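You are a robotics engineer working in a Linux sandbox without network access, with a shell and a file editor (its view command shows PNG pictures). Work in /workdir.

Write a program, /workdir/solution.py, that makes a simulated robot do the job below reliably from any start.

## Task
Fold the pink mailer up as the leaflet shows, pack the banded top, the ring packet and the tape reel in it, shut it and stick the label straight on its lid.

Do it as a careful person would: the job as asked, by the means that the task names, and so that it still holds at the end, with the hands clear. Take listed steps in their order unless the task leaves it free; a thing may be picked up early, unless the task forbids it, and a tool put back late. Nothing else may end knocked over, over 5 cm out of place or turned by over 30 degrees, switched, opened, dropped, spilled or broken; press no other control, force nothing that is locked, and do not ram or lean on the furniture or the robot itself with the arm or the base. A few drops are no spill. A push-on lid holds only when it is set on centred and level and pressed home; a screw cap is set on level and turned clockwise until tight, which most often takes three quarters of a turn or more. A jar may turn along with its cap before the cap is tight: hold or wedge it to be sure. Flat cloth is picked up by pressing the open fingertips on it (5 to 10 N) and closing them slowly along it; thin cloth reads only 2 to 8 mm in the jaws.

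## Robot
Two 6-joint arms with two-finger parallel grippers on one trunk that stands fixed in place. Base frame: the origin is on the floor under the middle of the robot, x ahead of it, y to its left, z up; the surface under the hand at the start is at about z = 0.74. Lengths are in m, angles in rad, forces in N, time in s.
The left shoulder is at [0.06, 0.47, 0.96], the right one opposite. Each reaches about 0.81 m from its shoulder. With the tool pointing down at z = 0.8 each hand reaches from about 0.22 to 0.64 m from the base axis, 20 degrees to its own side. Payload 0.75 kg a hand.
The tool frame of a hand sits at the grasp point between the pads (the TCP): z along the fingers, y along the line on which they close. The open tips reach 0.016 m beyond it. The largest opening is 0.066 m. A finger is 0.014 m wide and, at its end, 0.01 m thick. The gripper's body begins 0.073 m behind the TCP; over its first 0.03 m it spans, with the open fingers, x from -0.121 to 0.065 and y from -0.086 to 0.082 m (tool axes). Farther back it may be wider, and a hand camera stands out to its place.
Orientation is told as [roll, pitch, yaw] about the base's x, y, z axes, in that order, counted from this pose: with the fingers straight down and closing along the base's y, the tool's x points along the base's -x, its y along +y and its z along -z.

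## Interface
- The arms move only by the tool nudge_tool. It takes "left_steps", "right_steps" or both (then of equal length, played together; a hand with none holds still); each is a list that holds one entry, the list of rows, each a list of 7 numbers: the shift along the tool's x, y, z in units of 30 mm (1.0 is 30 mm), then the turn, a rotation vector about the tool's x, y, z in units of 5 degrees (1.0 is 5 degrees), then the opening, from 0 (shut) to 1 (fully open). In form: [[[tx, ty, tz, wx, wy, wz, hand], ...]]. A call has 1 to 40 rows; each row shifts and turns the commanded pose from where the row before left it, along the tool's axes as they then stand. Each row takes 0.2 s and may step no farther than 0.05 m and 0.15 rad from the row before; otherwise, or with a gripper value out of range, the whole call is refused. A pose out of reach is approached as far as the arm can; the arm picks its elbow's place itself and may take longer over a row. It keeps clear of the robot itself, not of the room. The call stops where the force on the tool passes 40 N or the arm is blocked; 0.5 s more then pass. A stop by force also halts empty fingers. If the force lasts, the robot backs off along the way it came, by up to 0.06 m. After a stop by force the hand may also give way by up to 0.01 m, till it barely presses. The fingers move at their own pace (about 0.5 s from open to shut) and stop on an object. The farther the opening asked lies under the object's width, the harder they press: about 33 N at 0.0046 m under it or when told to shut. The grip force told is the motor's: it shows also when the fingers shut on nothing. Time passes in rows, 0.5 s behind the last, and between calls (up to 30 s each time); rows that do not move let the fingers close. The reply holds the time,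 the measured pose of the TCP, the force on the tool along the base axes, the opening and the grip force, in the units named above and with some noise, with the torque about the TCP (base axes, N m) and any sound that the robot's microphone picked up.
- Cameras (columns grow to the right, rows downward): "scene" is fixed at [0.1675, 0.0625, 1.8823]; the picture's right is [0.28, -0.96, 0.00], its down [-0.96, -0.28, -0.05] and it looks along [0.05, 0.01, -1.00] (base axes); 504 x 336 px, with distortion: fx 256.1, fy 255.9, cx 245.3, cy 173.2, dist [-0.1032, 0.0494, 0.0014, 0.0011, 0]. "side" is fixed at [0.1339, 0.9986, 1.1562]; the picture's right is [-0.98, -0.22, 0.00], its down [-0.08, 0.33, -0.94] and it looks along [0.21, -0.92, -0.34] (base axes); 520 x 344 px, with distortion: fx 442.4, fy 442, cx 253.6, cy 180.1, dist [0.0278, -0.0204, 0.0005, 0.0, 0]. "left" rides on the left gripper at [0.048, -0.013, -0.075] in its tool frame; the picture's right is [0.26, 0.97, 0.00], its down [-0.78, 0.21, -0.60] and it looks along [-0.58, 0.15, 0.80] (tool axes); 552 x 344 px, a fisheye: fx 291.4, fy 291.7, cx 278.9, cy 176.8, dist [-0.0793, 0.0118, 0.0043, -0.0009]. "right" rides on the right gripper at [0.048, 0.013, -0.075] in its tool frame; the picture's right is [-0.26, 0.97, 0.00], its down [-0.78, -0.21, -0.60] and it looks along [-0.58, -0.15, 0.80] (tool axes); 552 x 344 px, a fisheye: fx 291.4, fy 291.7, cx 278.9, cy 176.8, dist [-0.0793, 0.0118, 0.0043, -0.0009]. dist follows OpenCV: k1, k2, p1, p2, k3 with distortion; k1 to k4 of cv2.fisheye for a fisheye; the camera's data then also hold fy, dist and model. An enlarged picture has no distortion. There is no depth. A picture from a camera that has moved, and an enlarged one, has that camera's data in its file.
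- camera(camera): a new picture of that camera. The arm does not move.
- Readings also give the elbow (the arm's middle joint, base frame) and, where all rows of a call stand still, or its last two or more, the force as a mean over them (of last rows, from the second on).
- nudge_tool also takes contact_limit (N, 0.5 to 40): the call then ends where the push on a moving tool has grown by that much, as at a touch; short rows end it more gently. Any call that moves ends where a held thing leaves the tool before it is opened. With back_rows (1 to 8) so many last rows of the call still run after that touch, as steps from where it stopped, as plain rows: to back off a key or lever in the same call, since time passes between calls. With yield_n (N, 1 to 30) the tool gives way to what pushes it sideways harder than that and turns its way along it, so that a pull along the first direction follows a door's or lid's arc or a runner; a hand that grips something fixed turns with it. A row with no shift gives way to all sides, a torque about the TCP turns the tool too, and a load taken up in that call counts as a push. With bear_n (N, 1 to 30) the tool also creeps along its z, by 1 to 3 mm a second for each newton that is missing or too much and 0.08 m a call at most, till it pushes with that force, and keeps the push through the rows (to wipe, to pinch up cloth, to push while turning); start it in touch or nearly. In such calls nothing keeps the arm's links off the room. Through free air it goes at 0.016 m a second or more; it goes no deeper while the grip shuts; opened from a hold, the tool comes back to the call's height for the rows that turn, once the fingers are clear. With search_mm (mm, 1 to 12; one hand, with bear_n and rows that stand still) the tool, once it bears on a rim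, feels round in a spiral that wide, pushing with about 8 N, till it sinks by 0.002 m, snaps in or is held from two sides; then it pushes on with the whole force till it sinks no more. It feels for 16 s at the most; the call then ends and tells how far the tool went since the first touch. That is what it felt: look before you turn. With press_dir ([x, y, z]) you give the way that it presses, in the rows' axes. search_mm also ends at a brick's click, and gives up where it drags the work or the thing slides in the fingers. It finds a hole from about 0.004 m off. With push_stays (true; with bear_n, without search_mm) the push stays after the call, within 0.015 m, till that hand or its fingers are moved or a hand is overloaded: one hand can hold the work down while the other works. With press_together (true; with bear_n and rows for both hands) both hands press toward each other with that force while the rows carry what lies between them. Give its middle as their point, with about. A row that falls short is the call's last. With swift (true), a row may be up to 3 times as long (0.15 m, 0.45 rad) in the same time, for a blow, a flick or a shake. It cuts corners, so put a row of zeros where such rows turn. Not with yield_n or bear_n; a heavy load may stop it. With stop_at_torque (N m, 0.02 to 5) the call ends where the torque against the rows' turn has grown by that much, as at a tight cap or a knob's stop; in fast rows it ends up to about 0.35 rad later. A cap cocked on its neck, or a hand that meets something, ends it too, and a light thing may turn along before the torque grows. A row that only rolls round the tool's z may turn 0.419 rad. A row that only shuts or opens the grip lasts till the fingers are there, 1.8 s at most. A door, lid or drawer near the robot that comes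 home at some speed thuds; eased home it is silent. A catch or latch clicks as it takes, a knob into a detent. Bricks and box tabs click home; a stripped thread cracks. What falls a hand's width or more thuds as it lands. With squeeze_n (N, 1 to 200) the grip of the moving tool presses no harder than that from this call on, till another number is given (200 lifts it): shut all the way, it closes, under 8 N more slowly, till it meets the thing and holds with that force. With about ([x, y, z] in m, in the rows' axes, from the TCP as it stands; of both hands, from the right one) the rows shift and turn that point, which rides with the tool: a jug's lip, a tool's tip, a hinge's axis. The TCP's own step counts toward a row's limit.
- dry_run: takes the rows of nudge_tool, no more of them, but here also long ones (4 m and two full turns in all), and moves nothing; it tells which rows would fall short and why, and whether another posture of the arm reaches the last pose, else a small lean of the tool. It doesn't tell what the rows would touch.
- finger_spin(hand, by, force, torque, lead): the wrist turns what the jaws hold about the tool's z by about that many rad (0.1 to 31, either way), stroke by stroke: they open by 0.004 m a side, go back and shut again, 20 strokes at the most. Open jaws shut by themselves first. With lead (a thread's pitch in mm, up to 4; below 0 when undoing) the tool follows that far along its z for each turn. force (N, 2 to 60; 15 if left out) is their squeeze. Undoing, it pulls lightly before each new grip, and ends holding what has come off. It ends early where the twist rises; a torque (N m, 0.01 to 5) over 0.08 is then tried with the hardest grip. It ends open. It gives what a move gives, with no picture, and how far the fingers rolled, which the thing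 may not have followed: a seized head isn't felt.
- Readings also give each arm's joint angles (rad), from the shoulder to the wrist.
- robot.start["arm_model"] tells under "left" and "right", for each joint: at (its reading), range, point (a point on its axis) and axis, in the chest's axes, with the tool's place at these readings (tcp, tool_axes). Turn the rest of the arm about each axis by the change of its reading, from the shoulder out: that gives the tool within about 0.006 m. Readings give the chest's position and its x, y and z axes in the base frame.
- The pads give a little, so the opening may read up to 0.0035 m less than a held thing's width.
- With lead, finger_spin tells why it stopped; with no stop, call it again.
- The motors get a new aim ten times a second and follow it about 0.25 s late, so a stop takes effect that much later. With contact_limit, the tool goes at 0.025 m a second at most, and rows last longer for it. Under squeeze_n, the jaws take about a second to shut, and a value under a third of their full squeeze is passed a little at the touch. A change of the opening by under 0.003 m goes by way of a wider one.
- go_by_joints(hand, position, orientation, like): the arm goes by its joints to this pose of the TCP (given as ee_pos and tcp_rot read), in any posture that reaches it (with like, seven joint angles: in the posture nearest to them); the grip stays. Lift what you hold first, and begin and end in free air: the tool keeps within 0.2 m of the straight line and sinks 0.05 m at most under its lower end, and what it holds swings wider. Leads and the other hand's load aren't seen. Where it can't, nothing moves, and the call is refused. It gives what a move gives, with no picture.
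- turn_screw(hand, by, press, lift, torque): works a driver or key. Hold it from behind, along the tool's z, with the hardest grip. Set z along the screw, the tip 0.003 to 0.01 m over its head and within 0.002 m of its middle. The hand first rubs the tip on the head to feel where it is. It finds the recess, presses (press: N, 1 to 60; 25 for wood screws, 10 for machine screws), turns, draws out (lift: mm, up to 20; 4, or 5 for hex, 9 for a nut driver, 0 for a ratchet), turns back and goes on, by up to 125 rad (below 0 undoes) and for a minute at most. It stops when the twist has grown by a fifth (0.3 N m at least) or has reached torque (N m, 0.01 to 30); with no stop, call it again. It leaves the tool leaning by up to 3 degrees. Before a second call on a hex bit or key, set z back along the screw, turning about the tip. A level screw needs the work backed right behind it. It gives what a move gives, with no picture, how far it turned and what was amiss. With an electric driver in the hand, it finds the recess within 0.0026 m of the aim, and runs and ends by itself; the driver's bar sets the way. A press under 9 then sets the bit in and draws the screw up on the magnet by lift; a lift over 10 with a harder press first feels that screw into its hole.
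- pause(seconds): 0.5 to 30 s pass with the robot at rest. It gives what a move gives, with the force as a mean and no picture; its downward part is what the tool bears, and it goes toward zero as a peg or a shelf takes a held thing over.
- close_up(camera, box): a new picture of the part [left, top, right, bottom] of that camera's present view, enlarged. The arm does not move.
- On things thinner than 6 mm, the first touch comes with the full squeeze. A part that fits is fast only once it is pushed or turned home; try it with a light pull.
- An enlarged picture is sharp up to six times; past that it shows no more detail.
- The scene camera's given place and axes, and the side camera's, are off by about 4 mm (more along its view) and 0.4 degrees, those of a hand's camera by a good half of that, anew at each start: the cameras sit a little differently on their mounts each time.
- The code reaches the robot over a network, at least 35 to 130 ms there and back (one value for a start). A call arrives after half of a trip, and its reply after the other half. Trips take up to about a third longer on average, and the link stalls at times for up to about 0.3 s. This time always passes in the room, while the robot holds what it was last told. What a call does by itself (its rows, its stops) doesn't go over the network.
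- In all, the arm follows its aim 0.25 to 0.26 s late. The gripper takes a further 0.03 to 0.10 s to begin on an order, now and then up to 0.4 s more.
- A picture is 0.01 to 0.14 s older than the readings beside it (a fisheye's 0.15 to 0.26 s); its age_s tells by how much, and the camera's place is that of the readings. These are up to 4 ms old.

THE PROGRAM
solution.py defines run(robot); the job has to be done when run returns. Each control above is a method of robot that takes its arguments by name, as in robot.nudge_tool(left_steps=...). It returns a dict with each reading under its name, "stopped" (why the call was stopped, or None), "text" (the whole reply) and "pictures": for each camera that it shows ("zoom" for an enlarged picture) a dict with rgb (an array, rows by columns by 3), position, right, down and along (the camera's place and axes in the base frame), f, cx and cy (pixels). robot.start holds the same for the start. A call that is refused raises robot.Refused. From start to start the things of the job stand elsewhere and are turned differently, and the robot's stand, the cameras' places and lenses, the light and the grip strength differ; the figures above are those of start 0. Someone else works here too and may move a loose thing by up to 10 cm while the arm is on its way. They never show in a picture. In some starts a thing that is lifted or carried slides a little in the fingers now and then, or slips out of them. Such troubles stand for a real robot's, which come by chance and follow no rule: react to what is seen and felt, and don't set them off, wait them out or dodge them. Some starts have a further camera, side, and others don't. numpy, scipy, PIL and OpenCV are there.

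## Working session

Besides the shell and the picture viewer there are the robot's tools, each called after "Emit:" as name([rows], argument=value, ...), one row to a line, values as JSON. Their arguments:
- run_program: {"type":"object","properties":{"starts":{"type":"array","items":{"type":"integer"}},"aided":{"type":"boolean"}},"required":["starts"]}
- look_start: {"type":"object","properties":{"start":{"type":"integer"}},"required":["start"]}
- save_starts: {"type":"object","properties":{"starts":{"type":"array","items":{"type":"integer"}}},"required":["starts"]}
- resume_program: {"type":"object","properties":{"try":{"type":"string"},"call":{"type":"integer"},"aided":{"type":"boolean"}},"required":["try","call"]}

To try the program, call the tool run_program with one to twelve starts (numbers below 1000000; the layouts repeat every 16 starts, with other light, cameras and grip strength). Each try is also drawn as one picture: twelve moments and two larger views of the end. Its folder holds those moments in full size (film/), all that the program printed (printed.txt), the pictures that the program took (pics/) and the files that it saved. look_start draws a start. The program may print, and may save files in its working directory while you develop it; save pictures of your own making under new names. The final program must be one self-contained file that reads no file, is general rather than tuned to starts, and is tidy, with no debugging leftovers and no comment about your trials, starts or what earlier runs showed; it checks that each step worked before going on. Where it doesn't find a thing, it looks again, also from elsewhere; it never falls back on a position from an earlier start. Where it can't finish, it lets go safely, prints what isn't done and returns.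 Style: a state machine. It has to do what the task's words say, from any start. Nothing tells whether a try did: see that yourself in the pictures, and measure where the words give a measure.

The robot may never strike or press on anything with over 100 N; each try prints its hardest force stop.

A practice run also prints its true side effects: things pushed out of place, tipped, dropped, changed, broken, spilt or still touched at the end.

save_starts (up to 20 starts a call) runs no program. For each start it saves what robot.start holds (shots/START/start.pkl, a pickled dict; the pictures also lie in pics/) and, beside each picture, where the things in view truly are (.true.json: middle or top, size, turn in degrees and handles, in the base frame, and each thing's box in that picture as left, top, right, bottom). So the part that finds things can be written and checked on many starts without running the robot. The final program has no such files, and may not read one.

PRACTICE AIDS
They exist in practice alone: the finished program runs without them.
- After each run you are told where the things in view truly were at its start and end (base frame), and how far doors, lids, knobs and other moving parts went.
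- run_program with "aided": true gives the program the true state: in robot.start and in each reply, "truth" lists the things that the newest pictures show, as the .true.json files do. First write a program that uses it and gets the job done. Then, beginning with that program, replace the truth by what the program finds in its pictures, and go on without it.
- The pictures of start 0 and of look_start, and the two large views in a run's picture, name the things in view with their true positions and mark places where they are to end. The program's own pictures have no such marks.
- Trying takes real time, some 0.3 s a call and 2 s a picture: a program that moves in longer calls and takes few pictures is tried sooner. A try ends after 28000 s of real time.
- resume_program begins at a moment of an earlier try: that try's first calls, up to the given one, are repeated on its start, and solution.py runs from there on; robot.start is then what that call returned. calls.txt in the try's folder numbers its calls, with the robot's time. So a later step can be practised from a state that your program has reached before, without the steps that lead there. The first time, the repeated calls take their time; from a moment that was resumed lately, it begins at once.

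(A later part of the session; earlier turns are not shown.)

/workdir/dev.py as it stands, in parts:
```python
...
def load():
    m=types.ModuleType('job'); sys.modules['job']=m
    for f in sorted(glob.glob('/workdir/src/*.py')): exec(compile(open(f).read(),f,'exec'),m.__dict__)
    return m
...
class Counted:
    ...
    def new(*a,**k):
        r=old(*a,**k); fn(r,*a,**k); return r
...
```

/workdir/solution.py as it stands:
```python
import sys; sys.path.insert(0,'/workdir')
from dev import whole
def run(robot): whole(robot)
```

Emit:
run_program(starts=[155], aided=true)

```text
start 155: the program ran to its end; ended at 1059 s after 516 calls; force stops 0; side effects: none; picture: runs/117_start155/film.png
truly, at the start (base frame, m): pink mailer middle [0.348, -0.078, 0.741], turned -119.0 degrees; banded top middle [0.537, 0.413, 0.754], turned -3.0 degrees; pink mailer inside top [0.352, -0.08, 0.743], turned -119.0 degrees; ring packet middle [0.422, 0.336, 0.757], turned -95.0 degrees; tape reel middle [0.354, 0.288, 0.757], turned -87.0 degrees; label middle [0.325, -0.364, 0.815], turned -91.0 degrees; small green board middle [0.428, 0.316, 0.744], turned -87.0 degrees; pink mailer front wall middle [0.274, -0.037, 0.741], turned to -0.0 degrees (shut 90.0, open 0.0); pink mailer left inner wall middle [0.445, 0.096, 0.741], turned to 0.0 degrees (shut 90.0, open 0.0); pink mailer left front ear middle [0.324, 0.051, 0.741], turned to -0.0 degrees (shut 90.0, open 0.0); pink mailer left wall top middle [0.426, 0.062, 0.741], turned to 0.0 degrees (shut 90.0, open 0.0); pink mailer right front ear middle [0.225, -0.126, 0.741], turned to -0.0 degrees (shut 90.0, open 0.0); pink mailer left outer wall middle [0.406, 0.027, 0.741], turned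 to -0.0 degrees (shut 90.0, open 0.0); pink mailer right outer wall middle [0.29, -0.183, 0.741], turned to -0.0 degrees (shut 90.0, open 0.0); pink mailer back wall middle [0.423, -0.12, 0.741], turned to -0.0 degrees (shut 90.0, open 0.0); pink mailer right wall top middle [0.271, -0.218, 0.741], turned to 0.0 degrees (shut 90.0, open 0.0)
truly, at the end (base frame, m): pink mailer middle [0.339, 0.026, 0.741], turned -101.0 degrees; label middle [0.337, 0.004, 0.814], turned -100.0 degrees; pink mailer left wall top middle [0.354, 0.105, 0.814], turned to 94.1 degrees (shut 90.0, open 0.0); pink mailer left lid wing middle [0.355, 0.096, 0.786], turned to 91.0 degrees (shut 90.0, open 0.0); pink mailer left outer wall middle [0.355, 0.108, 0.778], turned to 89.7 degrees (shut 90.0, open 0.0); pink mailer left inner wall middle [0.353, 0.101, 0.778], turned to 85.3 degrees (shut 90.0, open 0.0); pink mailer lid middle [0.339, 0.026, 0.812], turned to 91.8 degrees (shut 90.0, open 0.0); small green board middle [0.428, 0.317, 0.744], turned -87.0 degrees; label feeder middle [0.365, -0.364, 0.777], turned -92.0 degrees; pink mailer back wall middle [0.386, 0.017, 0.778], turned to 91.0 degrees (shut 90.0, open 0.0); pink mailer tuck flap middle [0.293, 0.035, 0.777], turned to 87.8 degrees (shut 90.0, open 0.0); pink mailer front wall middle [0.29, 0.036, 0.778], turned to 89.2 degrees (shut 90.0, open 0.0); pink mailer right wall top middle [0.324, -0.053, 0.815], turned to 88.4 degrees (shut 90.0, open 0.0); pink mailer right lid wing middle [0.328, -0.045, 0.786], turned to 89.6 degrees (shut 90.0, open 0.0); pink mailer right inner wall middle [0.325, -0.049, 0.779], turned to 91.0 degrees (shut 90.0, open 0.0); pink mailer right outer wall middle [0.323, -0.056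, 0.778], turned to 89.6 degrees (shut 90.0, open 0.0)
truly, parts that move: pink mailer front wall turns from 90 (shut) to 0 (open) degrees: -0 at the start, -0 to 141.4 on the way, 89.2 at the end; pink mailer left inner wall turns from 90 (shut) to 0 (open) degrees: 0 at the start, 0 to 110.3 on the way, 85.3 at the end; pink mailer left front ear turns from 90 (shut) to 0 (open) degrees: -0 at the start, -9.9 to 160.6 on the way, 89.6 at the end; pink mailer left wall top turns from 90 (shut) to 0 (open) degrees: 0 at the start, -3.4 to 94.8 on the way, 94.1 at the end; pink mailer right front ear turns from 90 (shut) to 0 (open) degrees: -0 at the start, -9.9 to 157.7 on the way, 89.4 at the end; pink mailer left outer wall turns from 90 (shut) to 0 (open) degrees: -0 at the start, -1.3 to 90.4 on the way, 89.7 at the end; pink mailer right outer wall turns from 90 (shut) to 0 (open) degrees: -0 at the start, -0.7 to 90.1 on the way, 89.6 at the end; pink mailer back wall turns from 90 (shut) to 0 (open) degrees: -0 at the start, -0.8 to 92.8 on the way, 91 at the end
The mailer is packed, shut and labelled.
```

```bash
cd /workdir; cp final_v2.py solution.py; cmp solution.py runs/116_start155/solution.py && echo same; awk '/== .*press_home/{p=1} p{gsub(/ (LB|RB|LF|RF|LI|RI|LO|RO|LT|RT|LW|RW)[A-Z]*-?[0-9]+/,""); print}' runs/117_start155/notes.txt | cut -c1-140
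```

```text
same
== [463] t954 press_home
  [466] look (-13,-2,-10) 0.98 B89 Lid13 Tk73 || | box(1,-3,1) y-0.4 t0
  [469] ASIDE (1,-6,0) 0.98 B90 F89 Lid85 Tk86 || F89 Lid92 | box(-5,-5,1) y-0.3 t0
== [469] t962 stick_label
  [471] look (0,0,0) 0.98 B90 || | box(0,-4,1) y-0.3 t0
  label fit [-0.622 -2.406 -2.869]
  label fit [ 0.155 -0.564 -1.435]
== [496] t1007 smooth_label
  [499] look (0,0,0) 0.98 B90 || | box(-1,-4,1) y-0.2 t0
  label fit [ 1.405 -0.217  0.314]
  [508] look (-1,3,0) 0.97 B90 || | box(1,-4,1) y-0.1 t0
  label fit [ 2.468 -0.5    0.266]
== [509] t1053 press_home
  [510] look (0,0,0) 0.98 B90 Lid1 Tk83 || | box(1,-4,1) y0.0 t0
  [513] ASIDE (1,-7,1) 0.89 B91 F87 Lid83 Tk85 || B91 Lid92 | box(-5,-6,1) y-0.7 t0
END undone: [] t1058 B91 Lid92 | box(1,-5,1) y0.0 t0
    label-lid (22,2,2) yaw 1.0 tilt 3 [0.812, 0.816]
```

```bash
cd /workdir; grep -n "^LABEL\|\"lid\":.*(" src/a_*.py | head -6; python - <<'E'
from PIL import Image, ImageDraw
import glob, numpy as np
W=Image.new('RGB',(1680,1110))
for i,s in enumerate(range(155,167)):
    fs=sorted(glob.glob(f'runs/116_start{s}/pics/*_zoom.png'))
    f=fs[-2] if s!=155 else 'runs/116_start155/pics/549_zoom.png'
    im=Image.open(f).convert('RGB'); w,h=im.size; im=im.crop((int(w*.12),0,int(w*.88),h)); im.thumbnail((420,370)); W.paste(im,((i%4)*420,(i//4)*370)); ImageDraw.Draw(W).text(((i%4)*420+3,(i//4)*370+3),str(s),fill='yellow')
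W.save('v/a.png')
E={155:((.339,.02,-95),(.344,-.003,-96)),156:((.363,.036,-94),(.361,.013,-93)),157:((.353,.027,-95),(.354,.005,-94)),158:((.355,.052,-95),(.354,.029,-95)),159:((.341,.057,-101),(.338,.034,-100)),160:((.34,.036,-97),(.338,.013,-98)),161:((.334,.024,-97),(.332,.001,-96)),162:((.354,.02,-93),(.356,-.001,-90)),163:((.354,.03,-94),(.355,.008,-93)),164:((.352,.023,-98),(.352,-.001,-97)),165:((.348,.046,-93),(.347,.024,-92)),166:((.355,.024,-93),(.354,.001,-92))}
for s,(b,l) in E.items():
    a=np.radians(b[2]); d=np.subtract(l[:2],b[:2])*1000
    print(s,'along %.0f toward hinge %.0f turn %d'%(d@[np.cos(a),np.sin(a)],d@[-np.sin(a),np.cos(a)],l[2]-b[2]))
E
grep -n "#" solution.py | cut -c1-150; grep -niE "start [0-9]|trial|earlier run|debug|TODO" solution.py
```

```text
src/a_base.py:350:        "lid": ("back", (0, 122.2), (0, 1), both([(72.5, 122.2), (72.5, 217.3)])),
src/a_goods.py:108:LABEL_PINCH = (17, -35)
src/a_goods.py:109:LABEL_DROOP = np.radians(2)
155 along 22 toward hinge 7 turn -1
156 along 23 toward hinge -0 turn 1
157 along 22 toward hinge 3 turn 1
158 along 23 toward hinge 1 turn 0
159 along 23 toward hinge 1 turn 1
160 along 23 toward hinge 1 turn -1
161 along 23 toward hinge 1 turn 1
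162 along 21 toward hinge 3 turn 3
163 along 22 toward hinge 3 turn 1
164 along 24 toward hinge 3 turn 1
165 along 22 toward hinge 0 turn 1
166 along 23 toward hinge 0 turn 1
89:# ---------------------------------------------------------------- arms
100:    # The gripper's rail, camera and bracket, then its fingers and the wrist, as boxes in the tool's axes (mm).
218:# ---------------------------------------------------------------- pictures
297:# ---------------------------------------------------------------- the flat blank
298:# The mailer's frame: u to its right, v to its back, w up, in mm from the middle of the floor's underside.
338:# ---------------------------------------------------------------- the mailer as hinged panels
489:# ---------------------------------------------------------------- the goods and the label
642:# ---------------------------------------------------------------- moving and looking
644:# Postures, as joint angles to stay near.
826:            # Card that only leant on a finger counts as a held thing too, and fingers that shut on a thin thing give a jolt.
827:            # In both cases go on, and let the other hand press again.
999:# ---------------------------------------------------------------- the hands' work
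1001:# Where a hand presses the mailer down: fingertips, tool axes, opening, and how far aside it comes in.
1070:    # -- letting go
1097:    # -- finding and calibrating
1167:    # -- holding the mailer down and moving it
1262:    # -- getting hold of a side flap
1305:    # -- the back and front walls
1403:    # -- the ears and the side walls
1466:            # A flap that was rolled before hangs over the ears, so its outer wall has to come up first.
1496:    # -- the goods
1596:    # -- shutting the lid
1626:        self.folds["back"] = 91  # The sweep pushes the back wall in as far as it goes.
1679:        # Each condition is a linear equation in the hand's place.
1725:    # -- the label
1806:# ---------------------------------------------------------------- the state machine
1810:# While one hand works on a side wall, the other holds the flat flap or the finished wall opposite.
1812:# After trouble a state is entered again, except for these, which start over from an earlier one.
1847:    # -- getting ready
1892:    # -- folding
1989:    # -- packing
2002:    # -- shutting
2071:    # -- the label
```

View /workdir/v/a.png

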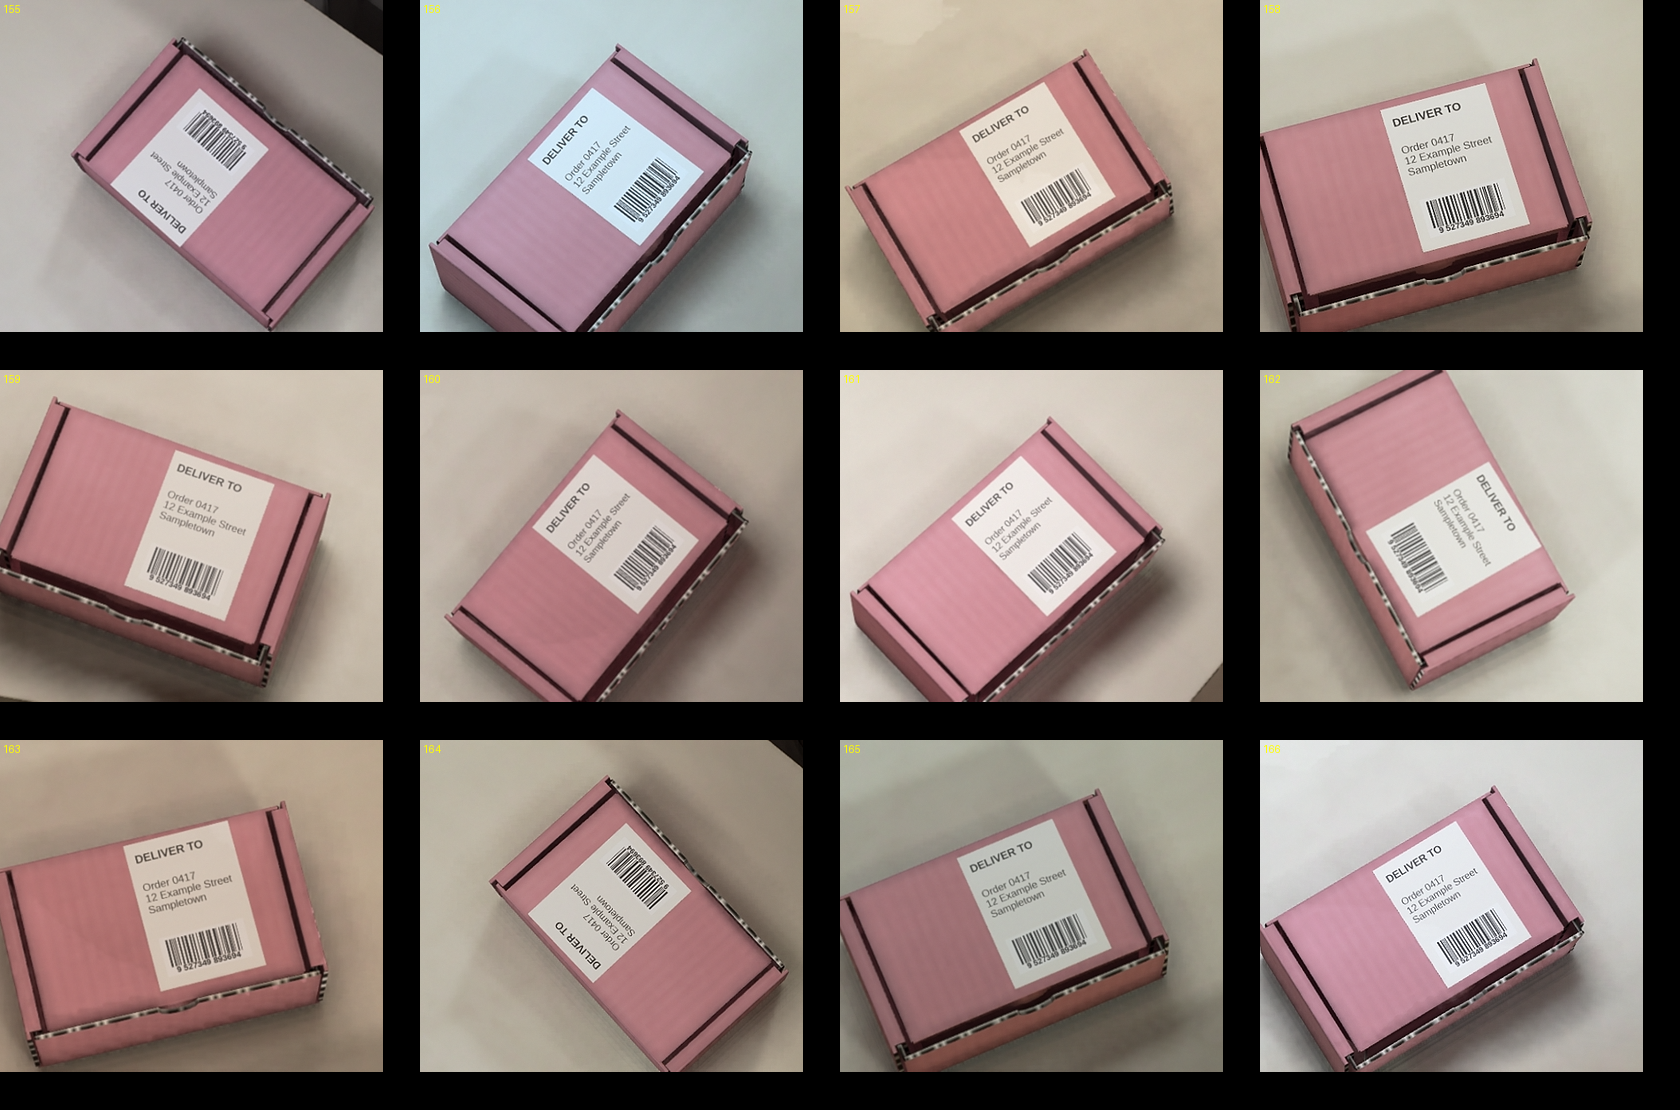

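```bash
cd /workdir; python - <<'E'
import json,glob
for f in sorted(glob.glob('shots/*/**/*.true.json',recursive=True))[:6]:
    d=json.load(open(f)); d=d if isinstance(d,list) else d.get('things',d)
    r=[(t['name'],t.get('size')) for t in d if t['name'] in('label','pink mailer lid')]
    if len(r)==2: print(r); break
E
cmp solution.py final_v2.py && cmp solution.py runs/116_start166/solution.py && python -c "import solution; print('ok', solution.run)"
```

```text
[('label', [0.06, 0.085, 0.0]), ('pink mailer lid', None)]
ok <function run at 0x7f76a63287c0>
```

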